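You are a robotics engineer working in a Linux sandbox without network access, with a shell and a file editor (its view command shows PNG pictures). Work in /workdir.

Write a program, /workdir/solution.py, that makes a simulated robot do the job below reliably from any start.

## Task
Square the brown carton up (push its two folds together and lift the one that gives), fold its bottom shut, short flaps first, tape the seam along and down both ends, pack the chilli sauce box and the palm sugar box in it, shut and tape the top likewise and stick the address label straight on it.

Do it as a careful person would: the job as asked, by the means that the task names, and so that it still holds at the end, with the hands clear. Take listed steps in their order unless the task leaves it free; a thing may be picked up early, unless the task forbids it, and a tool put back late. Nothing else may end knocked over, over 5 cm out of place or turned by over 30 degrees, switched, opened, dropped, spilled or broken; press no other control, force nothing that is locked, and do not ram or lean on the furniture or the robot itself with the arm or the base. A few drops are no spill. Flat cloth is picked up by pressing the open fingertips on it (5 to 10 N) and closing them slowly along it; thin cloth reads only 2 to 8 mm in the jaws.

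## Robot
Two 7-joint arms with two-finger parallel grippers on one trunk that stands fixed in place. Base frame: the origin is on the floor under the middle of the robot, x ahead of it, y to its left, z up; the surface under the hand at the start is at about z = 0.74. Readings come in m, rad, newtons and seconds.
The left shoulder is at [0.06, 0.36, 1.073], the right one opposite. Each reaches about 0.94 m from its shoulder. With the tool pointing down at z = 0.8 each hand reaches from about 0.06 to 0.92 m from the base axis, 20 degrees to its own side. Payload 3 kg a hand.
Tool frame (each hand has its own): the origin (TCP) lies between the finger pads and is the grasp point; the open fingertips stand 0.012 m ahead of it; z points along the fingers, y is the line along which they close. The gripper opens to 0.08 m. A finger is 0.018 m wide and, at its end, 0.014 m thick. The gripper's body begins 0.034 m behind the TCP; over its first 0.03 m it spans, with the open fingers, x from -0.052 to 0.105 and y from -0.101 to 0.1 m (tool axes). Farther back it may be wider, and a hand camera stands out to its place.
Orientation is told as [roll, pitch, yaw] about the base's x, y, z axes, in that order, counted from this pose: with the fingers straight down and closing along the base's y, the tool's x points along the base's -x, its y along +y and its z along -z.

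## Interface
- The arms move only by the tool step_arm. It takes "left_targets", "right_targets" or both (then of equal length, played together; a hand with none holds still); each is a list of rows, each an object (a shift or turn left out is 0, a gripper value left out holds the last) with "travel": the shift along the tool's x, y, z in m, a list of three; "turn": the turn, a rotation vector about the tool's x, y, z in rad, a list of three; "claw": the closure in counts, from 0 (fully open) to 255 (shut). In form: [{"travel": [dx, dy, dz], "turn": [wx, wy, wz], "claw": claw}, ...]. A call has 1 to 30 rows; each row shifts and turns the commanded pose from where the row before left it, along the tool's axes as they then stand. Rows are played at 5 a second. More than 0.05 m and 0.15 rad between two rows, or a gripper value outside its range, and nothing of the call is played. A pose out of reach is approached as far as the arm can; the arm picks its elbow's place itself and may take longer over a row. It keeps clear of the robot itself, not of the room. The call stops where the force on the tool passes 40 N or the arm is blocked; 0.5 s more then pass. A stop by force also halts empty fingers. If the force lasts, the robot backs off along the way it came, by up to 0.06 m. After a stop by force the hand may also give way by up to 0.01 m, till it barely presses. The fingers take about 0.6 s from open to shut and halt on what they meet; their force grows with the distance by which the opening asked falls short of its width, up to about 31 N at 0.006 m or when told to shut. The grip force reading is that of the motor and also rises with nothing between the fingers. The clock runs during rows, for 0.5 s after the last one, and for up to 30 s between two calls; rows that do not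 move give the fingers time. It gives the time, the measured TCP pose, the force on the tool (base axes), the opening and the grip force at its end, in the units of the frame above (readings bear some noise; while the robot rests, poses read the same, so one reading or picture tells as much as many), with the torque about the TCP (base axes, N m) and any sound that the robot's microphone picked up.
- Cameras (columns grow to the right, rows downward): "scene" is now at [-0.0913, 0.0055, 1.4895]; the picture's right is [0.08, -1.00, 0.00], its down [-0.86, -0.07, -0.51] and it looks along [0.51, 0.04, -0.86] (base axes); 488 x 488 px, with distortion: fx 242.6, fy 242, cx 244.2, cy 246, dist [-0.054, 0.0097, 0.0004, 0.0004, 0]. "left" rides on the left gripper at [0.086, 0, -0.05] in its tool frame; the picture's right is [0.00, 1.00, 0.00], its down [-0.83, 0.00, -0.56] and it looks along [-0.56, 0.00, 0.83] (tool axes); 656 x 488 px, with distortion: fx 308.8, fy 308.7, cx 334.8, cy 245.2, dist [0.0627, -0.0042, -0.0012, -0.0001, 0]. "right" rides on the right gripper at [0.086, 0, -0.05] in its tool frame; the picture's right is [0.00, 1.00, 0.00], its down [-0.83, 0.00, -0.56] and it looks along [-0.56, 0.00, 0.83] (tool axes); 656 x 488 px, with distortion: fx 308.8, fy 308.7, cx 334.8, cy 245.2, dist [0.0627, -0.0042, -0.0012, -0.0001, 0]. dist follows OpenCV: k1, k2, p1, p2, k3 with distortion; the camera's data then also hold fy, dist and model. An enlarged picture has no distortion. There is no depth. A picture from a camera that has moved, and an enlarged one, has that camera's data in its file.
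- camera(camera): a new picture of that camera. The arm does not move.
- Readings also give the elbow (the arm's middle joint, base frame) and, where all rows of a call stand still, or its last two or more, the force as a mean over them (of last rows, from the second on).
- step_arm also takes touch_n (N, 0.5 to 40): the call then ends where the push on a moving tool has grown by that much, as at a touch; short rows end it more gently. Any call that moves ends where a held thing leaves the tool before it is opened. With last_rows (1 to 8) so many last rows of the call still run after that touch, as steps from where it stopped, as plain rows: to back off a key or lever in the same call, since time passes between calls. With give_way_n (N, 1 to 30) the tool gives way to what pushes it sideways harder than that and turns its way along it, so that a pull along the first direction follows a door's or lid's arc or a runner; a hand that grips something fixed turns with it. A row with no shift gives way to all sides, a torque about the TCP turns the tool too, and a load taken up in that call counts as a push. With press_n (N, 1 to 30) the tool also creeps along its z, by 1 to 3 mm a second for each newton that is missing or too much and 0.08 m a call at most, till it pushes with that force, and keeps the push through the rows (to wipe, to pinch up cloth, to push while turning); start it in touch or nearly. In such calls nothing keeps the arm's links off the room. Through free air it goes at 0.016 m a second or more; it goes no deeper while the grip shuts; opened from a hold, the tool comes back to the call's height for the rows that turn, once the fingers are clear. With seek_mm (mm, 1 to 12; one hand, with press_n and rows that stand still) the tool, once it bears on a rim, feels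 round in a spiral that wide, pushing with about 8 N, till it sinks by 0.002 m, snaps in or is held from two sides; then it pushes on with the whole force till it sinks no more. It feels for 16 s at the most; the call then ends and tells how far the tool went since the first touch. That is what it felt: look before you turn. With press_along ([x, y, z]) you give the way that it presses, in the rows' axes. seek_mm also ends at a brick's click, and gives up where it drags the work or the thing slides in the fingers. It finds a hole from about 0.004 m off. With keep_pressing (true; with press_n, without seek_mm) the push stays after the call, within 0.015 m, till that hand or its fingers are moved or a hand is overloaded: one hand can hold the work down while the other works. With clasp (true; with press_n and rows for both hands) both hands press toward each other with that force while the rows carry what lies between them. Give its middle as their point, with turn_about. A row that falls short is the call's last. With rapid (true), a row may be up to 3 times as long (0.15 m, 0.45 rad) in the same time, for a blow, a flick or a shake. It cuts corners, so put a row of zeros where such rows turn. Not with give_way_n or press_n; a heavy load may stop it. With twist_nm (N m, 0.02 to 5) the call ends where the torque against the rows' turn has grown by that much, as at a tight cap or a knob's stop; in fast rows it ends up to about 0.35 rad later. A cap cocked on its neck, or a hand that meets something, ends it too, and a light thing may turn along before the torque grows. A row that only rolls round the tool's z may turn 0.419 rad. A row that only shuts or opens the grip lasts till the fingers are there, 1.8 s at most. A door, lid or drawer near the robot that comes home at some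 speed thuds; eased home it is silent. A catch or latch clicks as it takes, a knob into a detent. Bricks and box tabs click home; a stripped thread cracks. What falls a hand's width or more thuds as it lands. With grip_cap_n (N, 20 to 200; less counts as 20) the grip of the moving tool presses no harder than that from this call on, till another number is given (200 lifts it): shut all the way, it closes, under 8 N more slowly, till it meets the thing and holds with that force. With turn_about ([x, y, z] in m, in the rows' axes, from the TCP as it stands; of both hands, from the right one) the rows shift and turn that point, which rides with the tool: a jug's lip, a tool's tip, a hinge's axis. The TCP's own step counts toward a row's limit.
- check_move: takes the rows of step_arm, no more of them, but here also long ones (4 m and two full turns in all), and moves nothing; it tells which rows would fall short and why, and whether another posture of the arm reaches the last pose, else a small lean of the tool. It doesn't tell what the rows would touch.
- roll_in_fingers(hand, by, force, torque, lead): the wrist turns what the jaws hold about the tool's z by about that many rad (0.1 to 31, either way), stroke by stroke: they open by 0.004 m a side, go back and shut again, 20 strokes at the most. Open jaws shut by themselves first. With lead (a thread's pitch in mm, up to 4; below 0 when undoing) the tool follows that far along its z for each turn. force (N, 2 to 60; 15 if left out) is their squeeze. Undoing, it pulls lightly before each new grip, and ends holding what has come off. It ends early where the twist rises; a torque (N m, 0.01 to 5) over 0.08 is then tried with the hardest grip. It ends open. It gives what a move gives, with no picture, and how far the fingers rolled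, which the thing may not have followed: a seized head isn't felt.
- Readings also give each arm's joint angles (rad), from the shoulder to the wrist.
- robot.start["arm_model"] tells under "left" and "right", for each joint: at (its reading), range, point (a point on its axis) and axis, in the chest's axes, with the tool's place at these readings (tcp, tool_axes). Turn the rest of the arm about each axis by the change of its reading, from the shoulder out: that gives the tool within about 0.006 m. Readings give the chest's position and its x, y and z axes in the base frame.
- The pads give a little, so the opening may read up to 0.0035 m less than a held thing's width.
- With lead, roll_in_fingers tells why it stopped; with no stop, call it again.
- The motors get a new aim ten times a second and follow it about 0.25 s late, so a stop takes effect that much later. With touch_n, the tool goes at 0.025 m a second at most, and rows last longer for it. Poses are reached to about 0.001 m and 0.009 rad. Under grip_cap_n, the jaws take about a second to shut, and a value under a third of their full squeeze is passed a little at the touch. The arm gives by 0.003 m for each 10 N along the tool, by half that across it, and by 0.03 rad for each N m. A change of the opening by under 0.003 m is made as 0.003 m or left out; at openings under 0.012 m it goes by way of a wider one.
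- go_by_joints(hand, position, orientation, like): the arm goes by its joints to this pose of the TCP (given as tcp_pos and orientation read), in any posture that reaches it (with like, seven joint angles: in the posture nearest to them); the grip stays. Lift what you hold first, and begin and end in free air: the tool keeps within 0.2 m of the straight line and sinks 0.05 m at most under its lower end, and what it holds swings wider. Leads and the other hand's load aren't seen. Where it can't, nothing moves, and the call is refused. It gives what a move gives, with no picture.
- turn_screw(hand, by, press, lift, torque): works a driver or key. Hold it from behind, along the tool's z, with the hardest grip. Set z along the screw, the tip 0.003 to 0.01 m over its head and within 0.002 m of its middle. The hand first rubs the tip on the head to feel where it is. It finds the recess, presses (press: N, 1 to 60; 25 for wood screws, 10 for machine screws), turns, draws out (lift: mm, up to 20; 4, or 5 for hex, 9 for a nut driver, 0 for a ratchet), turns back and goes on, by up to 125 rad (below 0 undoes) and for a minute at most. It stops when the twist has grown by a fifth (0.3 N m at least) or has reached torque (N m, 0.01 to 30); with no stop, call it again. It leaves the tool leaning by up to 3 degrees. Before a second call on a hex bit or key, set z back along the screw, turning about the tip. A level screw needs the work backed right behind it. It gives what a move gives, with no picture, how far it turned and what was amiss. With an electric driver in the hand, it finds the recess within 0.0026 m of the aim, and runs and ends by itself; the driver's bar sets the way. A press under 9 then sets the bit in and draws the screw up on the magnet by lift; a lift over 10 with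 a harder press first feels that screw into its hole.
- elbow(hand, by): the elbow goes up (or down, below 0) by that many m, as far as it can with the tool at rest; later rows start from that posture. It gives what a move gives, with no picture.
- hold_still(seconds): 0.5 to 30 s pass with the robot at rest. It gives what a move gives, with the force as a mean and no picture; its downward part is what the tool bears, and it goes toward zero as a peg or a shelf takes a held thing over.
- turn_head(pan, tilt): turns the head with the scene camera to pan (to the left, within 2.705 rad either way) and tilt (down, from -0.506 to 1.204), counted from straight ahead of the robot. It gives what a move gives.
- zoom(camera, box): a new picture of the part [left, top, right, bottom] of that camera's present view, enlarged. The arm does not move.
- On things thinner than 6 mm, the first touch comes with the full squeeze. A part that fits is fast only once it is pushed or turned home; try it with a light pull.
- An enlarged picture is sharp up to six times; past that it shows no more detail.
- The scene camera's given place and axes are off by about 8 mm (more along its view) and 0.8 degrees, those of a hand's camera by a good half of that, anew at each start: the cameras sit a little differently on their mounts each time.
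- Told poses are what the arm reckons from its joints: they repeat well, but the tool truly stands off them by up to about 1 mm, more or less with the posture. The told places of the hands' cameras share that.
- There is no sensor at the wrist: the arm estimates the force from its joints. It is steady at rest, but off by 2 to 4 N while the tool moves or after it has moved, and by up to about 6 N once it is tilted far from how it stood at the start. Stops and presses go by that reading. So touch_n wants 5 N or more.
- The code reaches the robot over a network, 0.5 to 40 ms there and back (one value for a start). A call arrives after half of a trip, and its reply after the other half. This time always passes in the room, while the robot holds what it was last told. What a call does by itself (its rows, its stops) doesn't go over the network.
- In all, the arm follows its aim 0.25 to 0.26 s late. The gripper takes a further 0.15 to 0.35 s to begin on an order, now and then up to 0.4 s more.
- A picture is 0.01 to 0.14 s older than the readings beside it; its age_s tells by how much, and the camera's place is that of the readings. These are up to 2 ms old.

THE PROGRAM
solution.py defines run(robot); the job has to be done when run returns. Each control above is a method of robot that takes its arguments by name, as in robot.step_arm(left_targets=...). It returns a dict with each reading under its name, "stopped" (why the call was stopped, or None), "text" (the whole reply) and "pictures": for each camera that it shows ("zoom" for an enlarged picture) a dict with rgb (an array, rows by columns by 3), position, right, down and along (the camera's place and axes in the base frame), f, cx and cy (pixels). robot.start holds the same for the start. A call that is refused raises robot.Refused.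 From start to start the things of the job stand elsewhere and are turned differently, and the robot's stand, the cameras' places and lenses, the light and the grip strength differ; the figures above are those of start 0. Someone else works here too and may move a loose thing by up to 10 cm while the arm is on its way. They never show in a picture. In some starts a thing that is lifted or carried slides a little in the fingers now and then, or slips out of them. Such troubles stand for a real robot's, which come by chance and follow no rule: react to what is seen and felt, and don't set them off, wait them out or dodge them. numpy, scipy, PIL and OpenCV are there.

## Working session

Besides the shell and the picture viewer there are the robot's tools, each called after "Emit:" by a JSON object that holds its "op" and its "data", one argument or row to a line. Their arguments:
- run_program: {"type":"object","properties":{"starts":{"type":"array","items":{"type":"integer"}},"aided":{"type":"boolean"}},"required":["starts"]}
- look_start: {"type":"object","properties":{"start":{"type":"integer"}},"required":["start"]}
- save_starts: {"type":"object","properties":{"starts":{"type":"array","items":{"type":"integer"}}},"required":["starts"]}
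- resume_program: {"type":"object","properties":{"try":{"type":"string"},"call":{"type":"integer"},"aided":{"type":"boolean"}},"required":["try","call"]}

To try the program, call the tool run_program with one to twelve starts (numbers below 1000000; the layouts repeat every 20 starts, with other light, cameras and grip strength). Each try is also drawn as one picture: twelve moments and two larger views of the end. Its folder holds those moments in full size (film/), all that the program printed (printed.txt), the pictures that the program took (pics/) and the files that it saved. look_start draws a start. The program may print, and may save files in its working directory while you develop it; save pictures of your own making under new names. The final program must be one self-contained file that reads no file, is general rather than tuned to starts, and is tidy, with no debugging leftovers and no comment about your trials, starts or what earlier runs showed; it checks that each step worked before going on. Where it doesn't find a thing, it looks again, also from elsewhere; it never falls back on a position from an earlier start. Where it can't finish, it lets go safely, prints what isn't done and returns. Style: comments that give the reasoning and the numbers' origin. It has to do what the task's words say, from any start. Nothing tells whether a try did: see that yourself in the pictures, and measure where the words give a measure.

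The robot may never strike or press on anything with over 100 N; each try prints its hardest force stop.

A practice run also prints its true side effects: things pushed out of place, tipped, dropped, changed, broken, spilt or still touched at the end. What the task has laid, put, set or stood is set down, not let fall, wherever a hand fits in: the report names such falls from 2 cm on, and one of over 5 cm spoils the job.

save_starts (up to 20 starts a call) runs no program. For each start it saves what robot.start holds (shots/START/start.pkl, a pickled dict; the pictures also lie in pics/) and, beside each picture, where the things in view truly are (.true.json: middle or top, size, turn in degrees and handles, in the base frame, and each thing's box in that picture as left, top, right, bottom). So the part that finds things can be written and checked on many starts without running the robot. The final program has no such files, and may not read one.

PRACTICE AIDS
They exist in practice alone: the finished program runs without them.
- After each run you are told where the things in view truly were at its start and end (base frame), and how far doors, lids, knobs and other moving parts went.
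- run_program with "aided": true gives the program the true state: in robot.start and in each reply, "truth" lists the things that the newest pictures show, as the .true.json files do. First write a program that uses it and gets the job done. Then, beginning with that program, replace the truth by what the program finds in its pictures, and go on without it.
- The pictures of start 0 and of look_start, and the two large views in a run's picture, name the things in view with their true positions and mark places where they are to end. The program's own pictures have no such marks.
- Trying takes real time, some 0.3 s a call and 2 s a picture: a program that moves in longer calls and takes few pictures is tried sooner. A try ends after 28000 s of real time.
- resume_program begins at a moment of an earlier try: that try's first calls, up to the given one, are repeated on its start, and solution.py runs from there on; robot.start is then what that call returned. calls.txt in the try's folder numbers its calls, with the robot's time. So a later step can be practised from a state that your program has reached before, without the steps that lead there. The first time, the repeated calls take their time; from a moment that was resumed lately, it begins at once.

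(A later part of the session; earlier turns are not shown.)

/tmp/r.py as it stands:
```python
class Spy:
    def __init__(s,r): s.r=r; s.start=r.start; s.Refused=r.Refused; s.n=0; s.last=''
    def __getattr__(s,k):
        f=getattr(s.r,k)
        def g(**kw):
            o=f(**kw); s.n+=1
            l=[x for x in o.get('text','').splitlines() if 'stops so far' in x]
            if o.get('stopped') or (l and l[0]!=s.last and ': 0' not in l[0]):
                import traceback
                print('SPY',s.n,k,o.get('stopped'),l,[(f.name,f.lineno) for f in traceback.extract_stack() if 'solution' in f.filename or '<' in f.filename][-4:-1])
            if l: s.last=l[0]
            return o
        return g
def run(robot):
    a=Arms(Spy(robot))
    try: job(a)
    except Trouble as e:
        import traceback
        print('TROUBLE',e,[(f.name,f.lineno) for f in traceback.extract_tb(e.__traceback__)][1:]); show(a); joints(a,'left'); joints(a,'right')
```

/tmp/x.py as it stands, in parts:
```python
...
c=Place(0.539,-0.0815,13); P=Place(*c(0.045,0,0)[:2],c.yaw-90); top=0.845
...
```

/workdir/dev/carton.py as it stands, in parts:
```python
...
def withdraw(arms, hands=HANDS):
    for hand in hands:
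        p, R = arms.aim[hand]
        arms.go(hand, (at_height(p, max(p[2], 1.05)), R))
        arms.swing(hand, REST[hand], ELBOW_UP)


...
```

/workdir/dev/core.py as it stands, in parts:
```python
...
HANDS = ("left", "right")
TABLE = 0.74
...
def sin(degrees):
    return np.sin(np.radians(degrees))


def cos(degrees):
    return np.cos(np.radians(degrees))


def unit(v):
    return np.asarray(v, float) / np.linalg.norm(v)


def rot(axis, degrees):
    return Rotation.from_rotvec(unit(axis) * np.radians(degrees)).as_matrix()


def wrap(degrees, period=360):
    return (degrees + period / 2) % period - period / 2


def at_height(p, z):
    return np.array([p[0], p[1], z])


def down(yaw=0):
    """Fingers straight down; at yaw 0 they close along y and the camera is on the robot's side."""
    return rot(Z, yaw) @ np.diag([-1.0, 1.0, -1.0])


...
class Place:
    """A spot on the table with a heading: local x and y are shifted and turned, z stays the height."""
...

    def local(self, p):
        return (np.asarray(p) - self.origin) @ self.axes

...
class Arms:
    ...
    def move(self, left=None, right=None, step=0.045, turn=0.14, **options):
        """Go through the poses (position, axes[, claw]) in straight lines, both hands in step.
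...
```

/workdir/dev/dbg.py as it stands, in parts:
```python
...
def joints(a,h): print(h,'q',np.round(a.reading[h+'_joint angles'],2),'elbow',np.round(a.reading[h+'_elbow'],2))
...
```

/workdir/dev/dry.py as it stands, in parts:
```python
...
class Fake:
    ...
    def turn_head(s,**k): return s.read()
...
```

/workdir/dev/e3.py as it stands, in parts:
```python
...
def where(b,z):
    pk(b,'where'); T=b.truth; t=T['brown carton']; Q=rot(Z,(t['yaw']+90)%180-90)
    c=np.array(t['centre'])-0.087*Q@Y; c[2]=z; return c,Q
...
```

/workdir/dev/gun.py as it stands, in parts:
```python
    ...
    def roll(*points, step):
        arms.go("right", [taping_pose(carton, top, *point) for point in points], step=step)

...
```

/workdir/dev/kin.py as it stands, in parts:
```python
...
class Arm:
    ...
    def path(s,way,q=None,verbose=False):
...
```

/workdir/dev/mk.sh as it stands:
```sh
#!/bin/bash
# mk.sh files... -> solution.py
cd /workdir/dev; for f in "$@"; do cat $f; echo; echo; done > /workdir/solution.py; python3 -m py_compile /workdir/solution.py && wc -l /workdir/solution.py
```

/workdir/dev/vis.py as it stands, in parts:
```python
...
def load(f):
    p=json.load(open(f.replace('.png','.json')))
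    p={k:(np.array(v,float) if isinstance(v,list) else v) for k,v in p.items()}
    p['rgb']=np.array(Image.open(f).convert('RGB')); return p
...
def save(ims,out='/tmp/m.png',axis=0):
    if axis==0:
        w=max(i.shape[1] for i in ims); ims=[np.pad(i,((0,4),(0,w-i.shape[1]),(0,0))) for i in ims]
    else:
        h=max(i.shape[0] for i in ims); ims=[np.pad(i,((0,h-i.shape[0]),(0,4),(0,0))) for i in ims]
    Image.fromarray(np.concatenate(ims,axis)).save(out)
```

View /tmp/m.png

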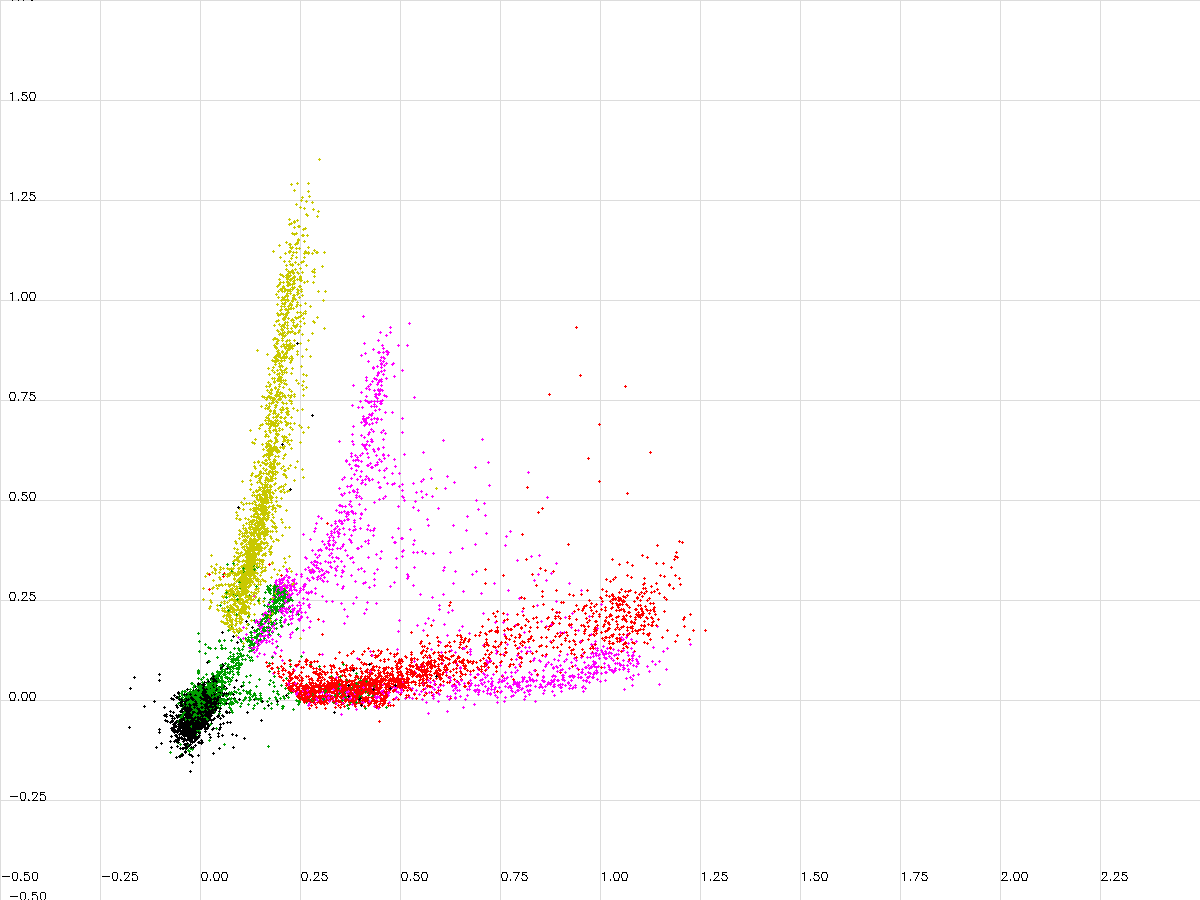

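```bash
cd /workdir/dev; cat > sight.py <<'EOF'
# ---------------------------------------------------------------- pictures
# Hue is the angle of (log R/G, log G/B) against the grey table, in degrees.
HUES = {"red": (-25, 28), "brown": (33, 68), "yellow": (66, 100), "any": (-25, 100)}
CELL = 0.004


class Picture:
    """A camera's picture; `mount` is the shift (m) and turn (rad) of the true camera against the told one."""

    def __init__(self, data, mount):
        self.mount = mount
        self.position = np.array(data["position"])
        self.axes = np.column_stack([data[axis] for axis in ("right", "down", "along")])
        self.focal = np.array([data["f"], data.get("fy", data["f"])])
        self.middle = np.array([data["cx"], data["cy"]])
        self.lens = data.get("dist", np.zeros(4))[:4]
        self.size = np.array(data["rgb"].shape[1::-1])
        rgb = cv2.GaussianBlur(data["rgb"].astype(np.float32), (0, 0), 0.7) + 4
        self.chroma = -np.diff(np.log(rgb), axis=2)
        self.warmth = (rgb[..., 0] - rgb[..., 2]) / (rgb[..., 0] + rgb[..., 2])
        self.light = rgb.mean(2)

    def project(self, points):
        p = ((points - self.position) @ self.axes - self.mount[:3]) @ Rotation.from_rotvec(self.mount[3:]).as_matrix()
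        depth = np.maximum(p[..., 2], 0.01)
        x, y = p[..., 0] / depth, p[..., 1] / depth
        k1, k2, p1, p2 = self.lens
        r2 = np.minimum(x * x + y * y, 4)
        bulge = 1 + k1 * r2 + k2 * r2 * r2
        return self.middle + self.focal * np.stack([x * bulge + 2 * p1 * x * y + p2 * (r2 + 2 * x * x),
                                                    y * bulge + 2 * p2 * x * y + p1 * (r2 + 2 * y * y)], -1)

    def scale(self, points):
        """Pixels per metre at these points."""
        return self.focal[0] / np.maximum((points - self.position) @ self.axes[:, 2], 0.01)

    def holds(self, pixels):
        return np.all((pixels >= 1) & (pixels < self.size - 2), -1)

    def read(self, image, pixels):
        return ndimage.map_coordinates(image, [pixels[..., 1], pixels[..., 0]], order=1, mode="nearest")

    def shows(self, colour, grey):
        """Where the picture has this colour, from 0 to 1."""
        if colour == "dark":
            return np.clip(4 - 6 * self.light / np.median(self.light), 0, 1)
        a, b = np.moveaxis(self.chroma - grey, 2, 0)
        hue, (low, high) = np.degrees(np.arctan2(b, a)), HUES[colour]
        return np.clip((np.hypot(a, b) - 0.14) / 0.12, 0, 1) * ((hue > low) & (hue < high))


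def grid(xs, ys, z):
    return np.stack(np.broadcast_arrays(xs[:, None], ys[None, :], z), -1)


def block(xs, ys, zs):
    return np.array([(x, y, z) for x in xs for y in ys for z in zs])


def disc(x, y, radius, zs):
    return np.array([(x + radius * cos(a), y + radius * sin(a), z) for a in range(0, 360, 15) for z in zs])


def hull(points):
    """Indices of the convex outline of points in a plane, counter-clockwise."""
    return cv2.convexHull(np.float32(points), returnPoints=False)[:, 0]


def depth_in(polygon, points):
    """How far the points lie inside a convex, counter-clockwise polygon (below 0: outside)."""
    sides = np.roll(polygon, -1, 0) - polygon
    inward = np.column_stack([-sides[:, 1], sides[:, 0]]) / np.linalg.norm(sides, axis=1)[:, None]
    return (points @ inward.T - (polygon * inward).sum(1)).min(-1)


# A shape is a list of convex parts (corners, colour) in its own place; a part without a colour only hides others.

def search(picture, grey, shape, xs, ys, yaws):
    """The place where the shape's colours stand out best from what is round them, and a score up to 1."""
    reach = int(max(np.abs(corners[:, :2]).max() for corners, _ in shape) * 1.42 / CELL) + 5
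    xs, ys = (np.arange(low - reach * CELL, high + reach * CELL, CELL) for low, high in (xs, ys))
    solids = []
    for corners, colour in shape:
        if colour:
            # A cell is filled if the colour shows at both the part's foot and its top above that cell.
            image = picture.shows(colour, grey)
            levels = [picture.project(grid(xs, ys, z)) for z in (corners[:, 2].min(), corners[:, 2].max())]
            solid = np.min([picture.read(image, px) * picture.holds(px) for px in levels], 0)
            solids.append((corners[hull(corners[:, :2])], np.float32(solid)))
    cells = grid(*[np.arange(-reach, reach + 1) * CELL] * 2, 0)
    best = (-np.inf, None)
    for yaw in yaws:
        score = 0
        for foot, solid in solids:
            depth = depth_in(foot[:, :2], (cells @ rot(Z, yaw))[..., :2])
            inside, ring = depth > 0.001, (depth < -0.004) & (depth > -0.016)
            score += cv2.matchTemplate(solid, np.float32(inside / inside.sum() - ring / ring.sum()), cv2.TM_CCORR)
        i, j = np.unravel_index(score.argmax(), score.shape)
        if score[i, j] / len(solids) > best[0]:
            best = (score[i, j] / len(solids), Place(xs[i + reach], ys[j + reach], yaw))
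    return best


def outline(picture, shape, place, spacing=0.004):
    """Points of the shape that make its outline in the picture, their outward normals there and their colours."""
    rings = []
    for corners, _ in shape:
        pixels = picture.project(place.points(corners))
        order = hull(pixels)
        rings.append((corners[order], pixels[order]))
    points, normals, white = [], [], []
    for (corners, pixels), (_, colour) in zip(rings, shape):
        for a, b, side in zip(corners, np.roll(corners, -1, 0), np.roll(pixels, -1, 0) - pixels) if colour else ():
            count = round(np.linalg.norm(b - a) / spacing)
            if count < 2 or not side.any():
                continue
            along = a + (b - a) * (np.arange(count)[:, None] + 0.5) / count
            seen = picture.project(place.points(along))
            free = picture.holds(seen)
            for _, other in rings:
                if other is not pixels:
                    free &= depth_in(other, seen) < -0.003 * picture.scale(place.points(along))
            points += list(along[free])
            normals += [unit([side[1], -side[0]])] * free.sum()
            white += [colour == "white"] * free.sum()
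    return np.reshape(points, (-1, 3)), np.reshape(normals, (-1, 2)), np.array(white, bool)


class Edges:
    """Where the picture has the steepest edge within `reach` (m) of each point of a shape's outline."""

    def __init__(self, picture, shape, place, reach):
        points, normals, white = outline(picture, shape, place)
        self.picture, self.count = picture, len(points)
        pixels, scale = picture.project(place.points(points)), picture.scale(place.points(points))
        steps = np.linspace(-1.25, 1.25, 41) * np.maximum(reach * scale, 3)[:, None]
        line = pixels[:, None] + steps[..., None] * normals[:, None]
        light = picture.read(picture.light, line)
        profile = np.where(white[:, None], 0.5 * light / light.max(1, keepdims=True, initial=1), picture.read(picture.warmth, line))
        fall = -ndimage.gaussian_filter1d(profile, 1.5, axis=1, order=1, mode="nearest")
        rows, peak = np.arange(len(points)), 4 + fall[:, 4:-4].argmax(1)
        before, top, after = (fall[rows, peak + i] for i in (-1, 0, 1))
        offset = steps[rows, peak] + (steps[:, 1] - steps[:, 0]) * (after - before) / np.maximum(2 * (2 * top - before - after), 1e-6)
        contrast = profile[rows, np.maximum(peak - 8, 0)] - profile[rows, np.minimum(peak + 8, 40)]
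        found = (contrast > 0.05) & (top >= before) & (top >= after)
        self.points, self.normals, self.scale = points[found], normals[found], scale[found]
        self.pixels = (pixels + offset[:, None] * normals)[found]

    def misses(self, place):
        """How far (m) the outline at this place lies from the edges found."""
        return ((self.picture.project(place.points(self.points)) - self.pixels) * self.normals).sum(1) / self.scale


def fit(pictures, shape, place, reaches=(0.012, 0.006, 0.004)):
    """Move the shape onto its edges in the pictures; also gives the share of the outline that then lies on one."""
    for reach in reaches:
        edges = [Edges(picture, shape, place, reach) for picture in pictures]
        start = np.array([*place.origin[:2], place.yaw])

        def misses(change):
            # The weak pull toward the start settles what the edges leave open.
            return np.concatenate([e.misses(Place(*(start + change))) for e in edges] + [change * (0.03, 0.03, 0.0001)])

        result = optimize.least_squares(misses, np.zeros(3), loss="cauchy", f_scale=reach / 4, x_scale=(0.001, 0.001, 0.5))
        place = Place(*(start + result.x))
    return place, np.sum(np.abs(result.fun[:-3]) < 0.0025) / max(sum(e.count for e in edges), 20)
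EOF
python3 - <<'EOF'
s=open('/workdir/dev/core.py').read()
s=s.replace('''    def local(self, p):''','''    def points(self, local):
        return self.origin + local @ self.axes.T

    def local(self, p):''')
open('/workdir/dev/core.py','w').write(s)
EOF
cat > shapes.py <<'EOF'
# ---------------------------------------------------------------- shapes
def box_shape(size, colour):
    return [(block((-size[0] / 2, size[0] / 2), (-size[1] / 2, size[1] / 2), (TABLE, TABLE + size[2])), colour)]


# The flat carton's place is the middle of its outline; its section is two boards, slightly sprung apart.
FLAT = [(np.array([(x, y, TABLE + z) for x in (-0.1365, 0.1365) for y, z in (
    (0.204, 0), (0.204, 0.008), (0.035, 0.014), (-0.204, 0.014), (-0.204, 0.006), (-0.035, 0))]), "brown")]
CHILLI, SUGAR = (0.165, 0.055, 0.07), (0.14, 0.052, 0.05)
GUN = [(block((-0.153, -0.024), (-0.028, -0.006), (0.754, 0.784)), "red"), (disc(0.037, 0.010, 0.053, (0.745, 0.793)), "brown")]
FEEDER = [(block((-0.033, 0.085), (-0.06, 0.06), (TABLE, 0.815)), "dark")]
LABEL = [(block((-0.057, 0.057), (-0.038, 0.038), (0.815,)), "white")]
EOF
cat > /workdir/dev/lib.py <<'EOF'
import json,glob,pickle,sys,time
import numpy as np, cv2
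from PIL import Image
def mods(*fs):
    G={}
    exec(compile('\n\n'.join(open('/workdir/dev/'+f).read() for f in fs),'mods','exec'),G); return G
def data(f):
    p=json.load(open(f.replace('.png','.json'))); p={k:(np.array(v,float) if isinstance(v,list) else v) for k,v in p.items()}
    p['rgb']=np.array(Image.open(f).convert('RGB')); return p
def things(pat): return {t['name']:t for f in sorted(glob.glob(pat))[::-1] for t in json.load(open(f))['things']}
def tile(ims,cols,out='/tmp/m.png'):
    h=max(i.shape[0] for i in ims); w=max(i.shape[1] for i in ims); ims=[np.pad(i,((0,h-i.shape[0]),(0,w-i.shape[1]),(0,0))) for i in ims]
    ims+=[ims[0]*0]*(-len(ims)%cols); Image.fromarray(np.vstack([np.hstack(ims[i:i+cols]) for i in range(0,len(ims),cols)])).save(out)
def draw(G,d,pic,shape,place,k=1,im=None,reach=0.004):
    if im is None: im=cv2.resize(d['rgb'],None,fx=k,fy=k,interpolation=cv2.INTER_CUBIC)
    P,_,_=G['outline'](pic,shape,place); e=G['Edges'](pic,shape,place,reach)
    for px,c in((pic.project(place.points(P)),(0,255,255)),(e.pixels,(255,0,255))):
        for u in px: cv2.circle(im,tuple(int(v) for v in ((u+.5)*k-.5)*16),12,c,-1,cv2.LINE_AA,4)
    return im
EOF
cat > /tmp/t.py <<'EOF'
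import sys; sys.path.insert(0,'/workdir/dev')
from lib import *
G=mods('core.py','sight.py','shapes.py'); globals().update(G)
for n in range(20):
    d=data(f'/workdir/shots/{n}/pics/000_scene.png'); T=things(f'/workdir/shots/{n}/pics/*.true.json'); p=Picture(d,np.zeros(6))
    px=p.project(grid(np.arange(0.48,0.72,0.01),np.arange(-0.7,0.25,0.01),TABLE)).reshape(-1,2); c=np.column_stack([p.read(p.chroma[...,i],px) for i in(0,1)])
    grey=np.median(c[c.sum(1)<np.percentile(c.sum(1),55)],0); o=[]; t0=time.time()
    for name,sh,yaws,off in(('brown carton',FLAT,range(-45,46,3),(0,-0.0835,90)),('chilli sauce box',box_shape(CHILLI,'red'),range(0,180,5),(0,0,0)),('palm sugar box',box_shape(SUGAR,'yellow'),range(0,180,5),(0,0,0)),('red tape gun',GUN,range(-180,180,5),(0,0,0)),('label feeder',FEEDER,range(-45,45,5),(-0.026,0,90))):
        s,P=search(p,grey,sh,(0.3,0.9),(-0.75,0.42),yaws); q=0
        if name!='label feeder': P,q=fit([p],sh,P)
        if name in T:
            t=T[name]; Q=Place(*t['centre'][:2],t['yaw']+off[2]); e=P.origin-Q(off[0],off[1],0); o.append('%.2f/%.2f (%3d %3d %3d)'%(s,q,*e[:2]*1000,wrap(P.yaw-Q.yaw,180)))
        else: o.append('%.2f/%.2f %s'%(s,q,P))
    print(n,' | '.join(o),'%.1fs'%(time.time()-t0))
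EOF
python3 /tmp/t.py
```

```text
0 0.91/0.42 (-23  21   0) | 0.80/0.53 (-14  15   4) | 0.76/0.63 (-13   8   0) | 0.61/0.54 (-32  27  -2) | 0.18/0.00 (121 -949  21) 1.1s
1 0.89/0.49 ( 30   2   0) | 0.81/0.45 ( 28   9   5) | 0.77/0.70 ( 26   6   0) | 0.53/0.68 ( 41  -9   0) | 0.43/0.00 ( 70 -652 -37) 1.0s
2 0.93/0.60 ( 12  -4   0) | 0.72/0.73 ( 22   2   0) | 0.86/0.49 ( 12   1   0) | 0.57/0.68 (0.6942, -0.5264, 11.0 deg) | 0.47/0.00 (-458 -752 -10) 1.1s
3 0.94/0.52 ( 24  -3   0) | 0.78/0.47 ( 36   2   0) | 0.73/0.58 ( 28   5   2) | 0.52/0.63 (0.6539, -0.5854, 8.8 deg) | 0.54/0.00 (-420 -698   5) 1.0s
4 0.97/0.89 (  6   0   0) | 0.06/0.13 (-62 -45 -53) | 0.12/0.16 (-74   4 -49) | 0.56/0.65 (  8   0  -2) | 0.44/0.00 (-424 -638  20) 0.9s
5 0.93/0.62 ( -6   0  -1) | 0.76/0.43 (  8   4  -1) | 0.79/0.69 (  0   5  -1) | 0.59/0.62 ( -7   7  -2) | 0.42/0.00 (-424 -688  20) 1.0s
6 0.93/0.75 ( 15  13   0) | 0.83/0.53 ( 15  14   1) | 0.77/0.75 (  8  16   0) | 0.55/0.62 (0.7747, -0.5591, 9.8 deg) | 0.59/0.00 (-411 -789  37) 1.0s
7 0.97/0.74 ( -9  -4  -1) | 0.78/0.70 (  4   6  -2) | 0.94/0.80 (  0   5  -1) | 0.63/0.77 (-13  -7  -2) | 0.41/0.00 ( 66 -1019   5) 1.1s
8 0.92/0.60 (-17  21   0) | 0.71/0.56 ( -4  21  -1) | 0.85/0.77 ( -5  21  -1) | 0.56/0.55 (-27  30  -2) | 0.32/0.00 (  2 -52  -5) 1.1s
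9 0.97/0.80 (  6   1   0) | 0.84/0.82 ( 10   3   0) | 0.93/0.54 ( 13   4  -1) | 0.60/0.61 (  6   0  -1) | 0.28/0.00 (-374 -26 -15) 1.0s
10 0.97/0.81 (-20 -19   0) | 0.82/0.45 (-16 -12   0) | 0.88/0.69 (-16 -12   0) | 0.57/0.65 (0.6032, -0.6935, 8.7 deg) | 0.25/0.00 (-424 -614 -45) 1.0s
11 0.95/0.62 (  5 -14   0) | 0.80/0.36 (  8  -1   2) | 0.91/0.84 ( 12  -5   1) | 0.52/0.67 (0.6937, -0.6719, 1.1 deg) | 0.50/0.00 (-463 -564   4) 1.0s
12 0.92/0.74 ( -6   5   0) | 0.80/0.60 (  0   5   0) | 0.80/0.56 (  3   9   0) | 0.54/0.62 ( -8   7  -1) | 0.24/0.00 (-13 -53  50) 1.0s
13 0.97/0.78 ( -2 -22   0) | 0.90/0.62 ( -1 -16  -1) | 0.96/0.78 ( -3 -21   2) | 0.56/0.75 (0.5905, -0.6937, 4.0 deg) | 0.19/0.00 (-351 -701  -3) 1.1s
14 0.94/0.59 (-13  -1   0) | 0.90/0.53 (-11   0  -2) | 0.77/0.70 (-12   0   0) | 0.59/0.67 (0.5874, -0.6499, -16.6 deg) | 0.21/0.00 (-404 -676  29) 1.0s
15 0.93/0.79 (  2  12   0) | 0.87/0.51 (  8  14   0) | 0.84/0.85 (  8  16   1) | 0.55/0.69 (  5  13  -1) | 0.47/0.00 (-490 -569  15) 1.1s
16 0.96/0.77 (  6   3   1) | 0.93/0.60 (  5  14   3) | 0.77/0.70 (  3  11   0) | 0.56/0.82 ( 14   1   0) | 0.22/0.00 (-384 -546  58) 1.0s
17 0.93/0.60 ( -7  19   0) | 0.85/0.62 (  0  17   0) | 0.94/0.94 ( -8  21   1) | 0.60/0.66 ( -5  27  -1) | 0.21/0.00 (-340 -501  -7) 1.0s
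18 0.96/0.78 ( -4   1  -1) | 0.72/0.73 ( 15   5   0) | 0.90/0.60 ( 13   7   0) | 0.56/0.67 ( -3   1  -1) | 0.07/0.00 (274 362  -2) 1.0s
19 0.91/0.79 ( -4 -10   0) | 0.86/0.72 (  2  -6   0) | 0.63/0.78 (  2  -6   0) | 0.47/0.61 ( -6  -9  -2) | 0.12/0.00 (  3 -82  36) 1.1s
```

```bash
cd /workdir; rm -f /tmp/m.png; cat > /tmp/t.py <<'EOF'
import sys; sys.path.insert(0,'/workdir/dev')
from lib import *
G=mods('core.py','sight.py','shapes.py'); globals().update(G)
ims=[]
for n in (4,1,6,0):
    d=data(f'/workdir/shots/{n}/pics/000_scene.png'); p=Picture(d,np.zeros(6))
    px=p.project(grid(np.arange(1.0,0.2,-0.002),np.arange(0.55,-0.95,-0.002),TABLE)).astype(np.float32)
    ims.append(cv2.remap(d['rgb'],px[...,0],px[...,1],cv2.INTER_CUBIC))
tile(ims,2)
EOF
python3 /tmp/t.py
```

```text
(no output)
```

View /tmp/m.png

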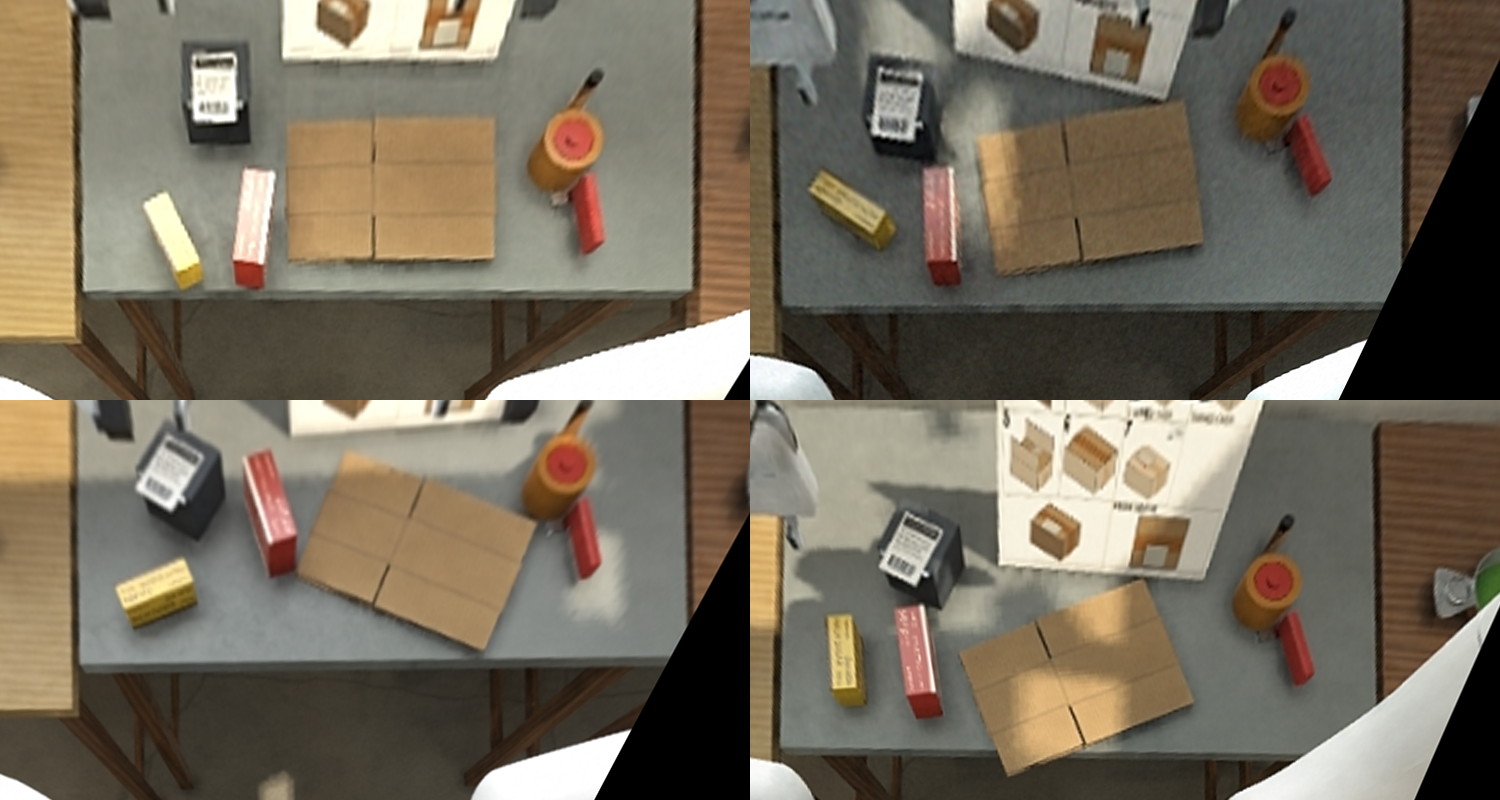

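```bash
cd /workdir/dev; python3 - <<'EOF'
s=open('sight.py').read()
s=s.replace('HUES = {"red": (-25, 28), "brown": (33, 68), "yellow": (66, 100), "any": (-25, 100)}','HUES = {"red": (-45, 28), "brown": (33, 68), "yellow": (66, 120)}')
s=s.replace('''        self.light = rgb.mean(2)
''','''        self.light = rgb.mean(2)
        self.glare = np.clip((self.light - 170) / 50, 0, 1)
        # Colours are told against the table, which fills the plainer half of the space before the robot.
        pixels = self.project(grid(np.arange(0.4, 0.85, 0.01), np.arange(-0.75, 0.35, 0.01), TABLE))
        pixels = pixels[self.holds(pixels)].astype(int)
        chroma, light = self.chroma[pixels[:, 1], pixels[:, 0]], self.light[pixels[:, 1], pixels[:, 0]]
        plain = np.argsort(chroma.sum(1))[:len(pixels) // 2]
        self.grey, self.table_light = (np.median(chroma[plain], 0), np.median(light[plain])) if len(plain) else (0, 128)
''')
i=s.index('    def shows'); j=s.index('def grid')
s=s[:i]+'''    def shows(self, colour):
        """Where the picture has this colour, from 0 to 1; glare on the glossy things leaves only a tint."""
        if colour == "dark":
            return np.clip(3.5 - 4 * self.light / self.table_light, 0, 1)
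        if colour == "white":
            return np.clip(self.light / self.table_light - 0.7, 0, 1)
        a, b = np.moveaxis(self.chroma - self.grey, 2, 0)
        hue, (low, high) = np.degrees(np.arctan2(b, a)), HUES[colour]
        depth = np.hypot(a, b) * (1 if colour == "brown" else 1 + 2 * self.glare)
        return np.clip((depth - 0.14) / 0.12, 0, 1) * ((hue > low) & (hue < high))


'''+s[j:]
s=s.replace("def search(picture, grey, shape,","def search(picture, shape,").replace("picture.shows(colour, grey)","picture.shows(colour)")
s+='''

def adjust(views, shape, place):
    """Find the cameras' mounts, and with them the shape's true place, from views (camera, picture, place seen)."""
    cameras = {camera: picture.mount for camera, picture, _ in views}
    # The stated errors of the mounts (8 mm and 0.8 degrees; hands: 0.6 of that) weigh against edges good to 3 mm,
    # since the points along one edge err together.
    spread = np.concatenate([np.repeat((0.008, 0.014), 3) * (1 if camera == "scene" else 0.6) for camera in cameras])
    edges = [Edges(picture, shape, seen, 0.01) for _, picture, seen in views]
    values = np.concatenate([[*place.origin[:2], place.yaw], *cameras.values()])

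    def misses(values):
        for mount, part in zip(cameras.values(), values[3:].reshape(-1, 6)):
            mount[:] = part
        return np.concatenate([e.misses(Place(*values[:3])) for e in edges] + [0.003 * values[3:] / spread])

    for reach in (0.01, 0.005, 0.004):
        values = optimize.least_squares(misses, values, loss="soft_l1", f_scale=reach / 4, x_scale="jac").x
        misses(values)
        edges = [Edges(picture, shape, Place(*values[:3]), max(reach / 2, 0.004)) for _, picture, _ in views]
    return Place(*values[:3]), min(np.sum(np.abs(e.misses(Place(*values[:3]))) < 0.0025) / max(e.count, 20) for e in edges)


class Eyes:
    def __init__(self, robot):
        self.robot = robot
        self.mounts = {camera: np.zeros(6) for camera in ("scene", *HANDS)}
        robot.turn_head(pan=-0.2, tilt=0.85)  # has the whole reach of both arms in view
        self.scene = self.look("scene")

    def look(self, camera):
        return Picture(self.robot.camera(camera=camera)["pictures"][camera], self.mounts[camera])

    def close_up(self, shape, place, margin=0.03):
        """An enlarged picture of the shape from the head, which stays as it is."""
        corners = place.points(np.vstack([corners for corners, _ in shape]))
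        pixels = self.scene.project(corners)
        half = min(np.ptp(pixels, axis=0).max() / 2 + margin * self.scene.scale(corners).max(), self.scene.size.min() / 2)
        middle = np.clip((pixels.min(0) + pixels.max(0)) / 2, half, self.scene.size - half)
        box = [int(v) for v in (*(middle - half), *(middle + half))]
        return Picture(self.robot.zoom(camera="scene", box=box)["pictures"]["zoom"], self.mounts["scene"])
'''
open('sight.py','w').write(s)
EOF
cat > /tmp/x.py <<'EOF'
def view_pose(target, yaw, ahead, height):
    R = down(yaw)
    return at_height(target, height) - rot(Z, yaw) @ X * (ahead - 0.086), R
def job(a):
    withdraw(a); eyes=Eyes(a.robot)
    s,P=search(eyes.scene,FLAT,(0.3,0.9),(-0.6,0.3),range(-45,46,3)); print(s,P)
    eyes.close_up(FLAT,P,0.05)
    a.move(view_pose(P(0,0.05,0),P.yaw-90,0.2,1.02),view_pose(P(0,-0.05,0),P.yaw+90,0.2,1.02)); eyes.look('left'); eyes.look('right'); joints(a,'left'); joints(a,'right')
    a.move(view_pose(P(0,0.17,0),P.yaw-10,0.2,1.02),view_pose(P(0,-0.17,0),P.yaw+10,0.2,1.02)); eyes.look('left'); eyes.look('right')
EOF
./mk.sh core.py dbg.py sight.py shapes.py carton.py /tmp/r.py /tmp/x.py; sed -i 's/search(p,grey,/search(p,/' /tmp/t.py
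```

```text
640 /workdir/solution.py
```

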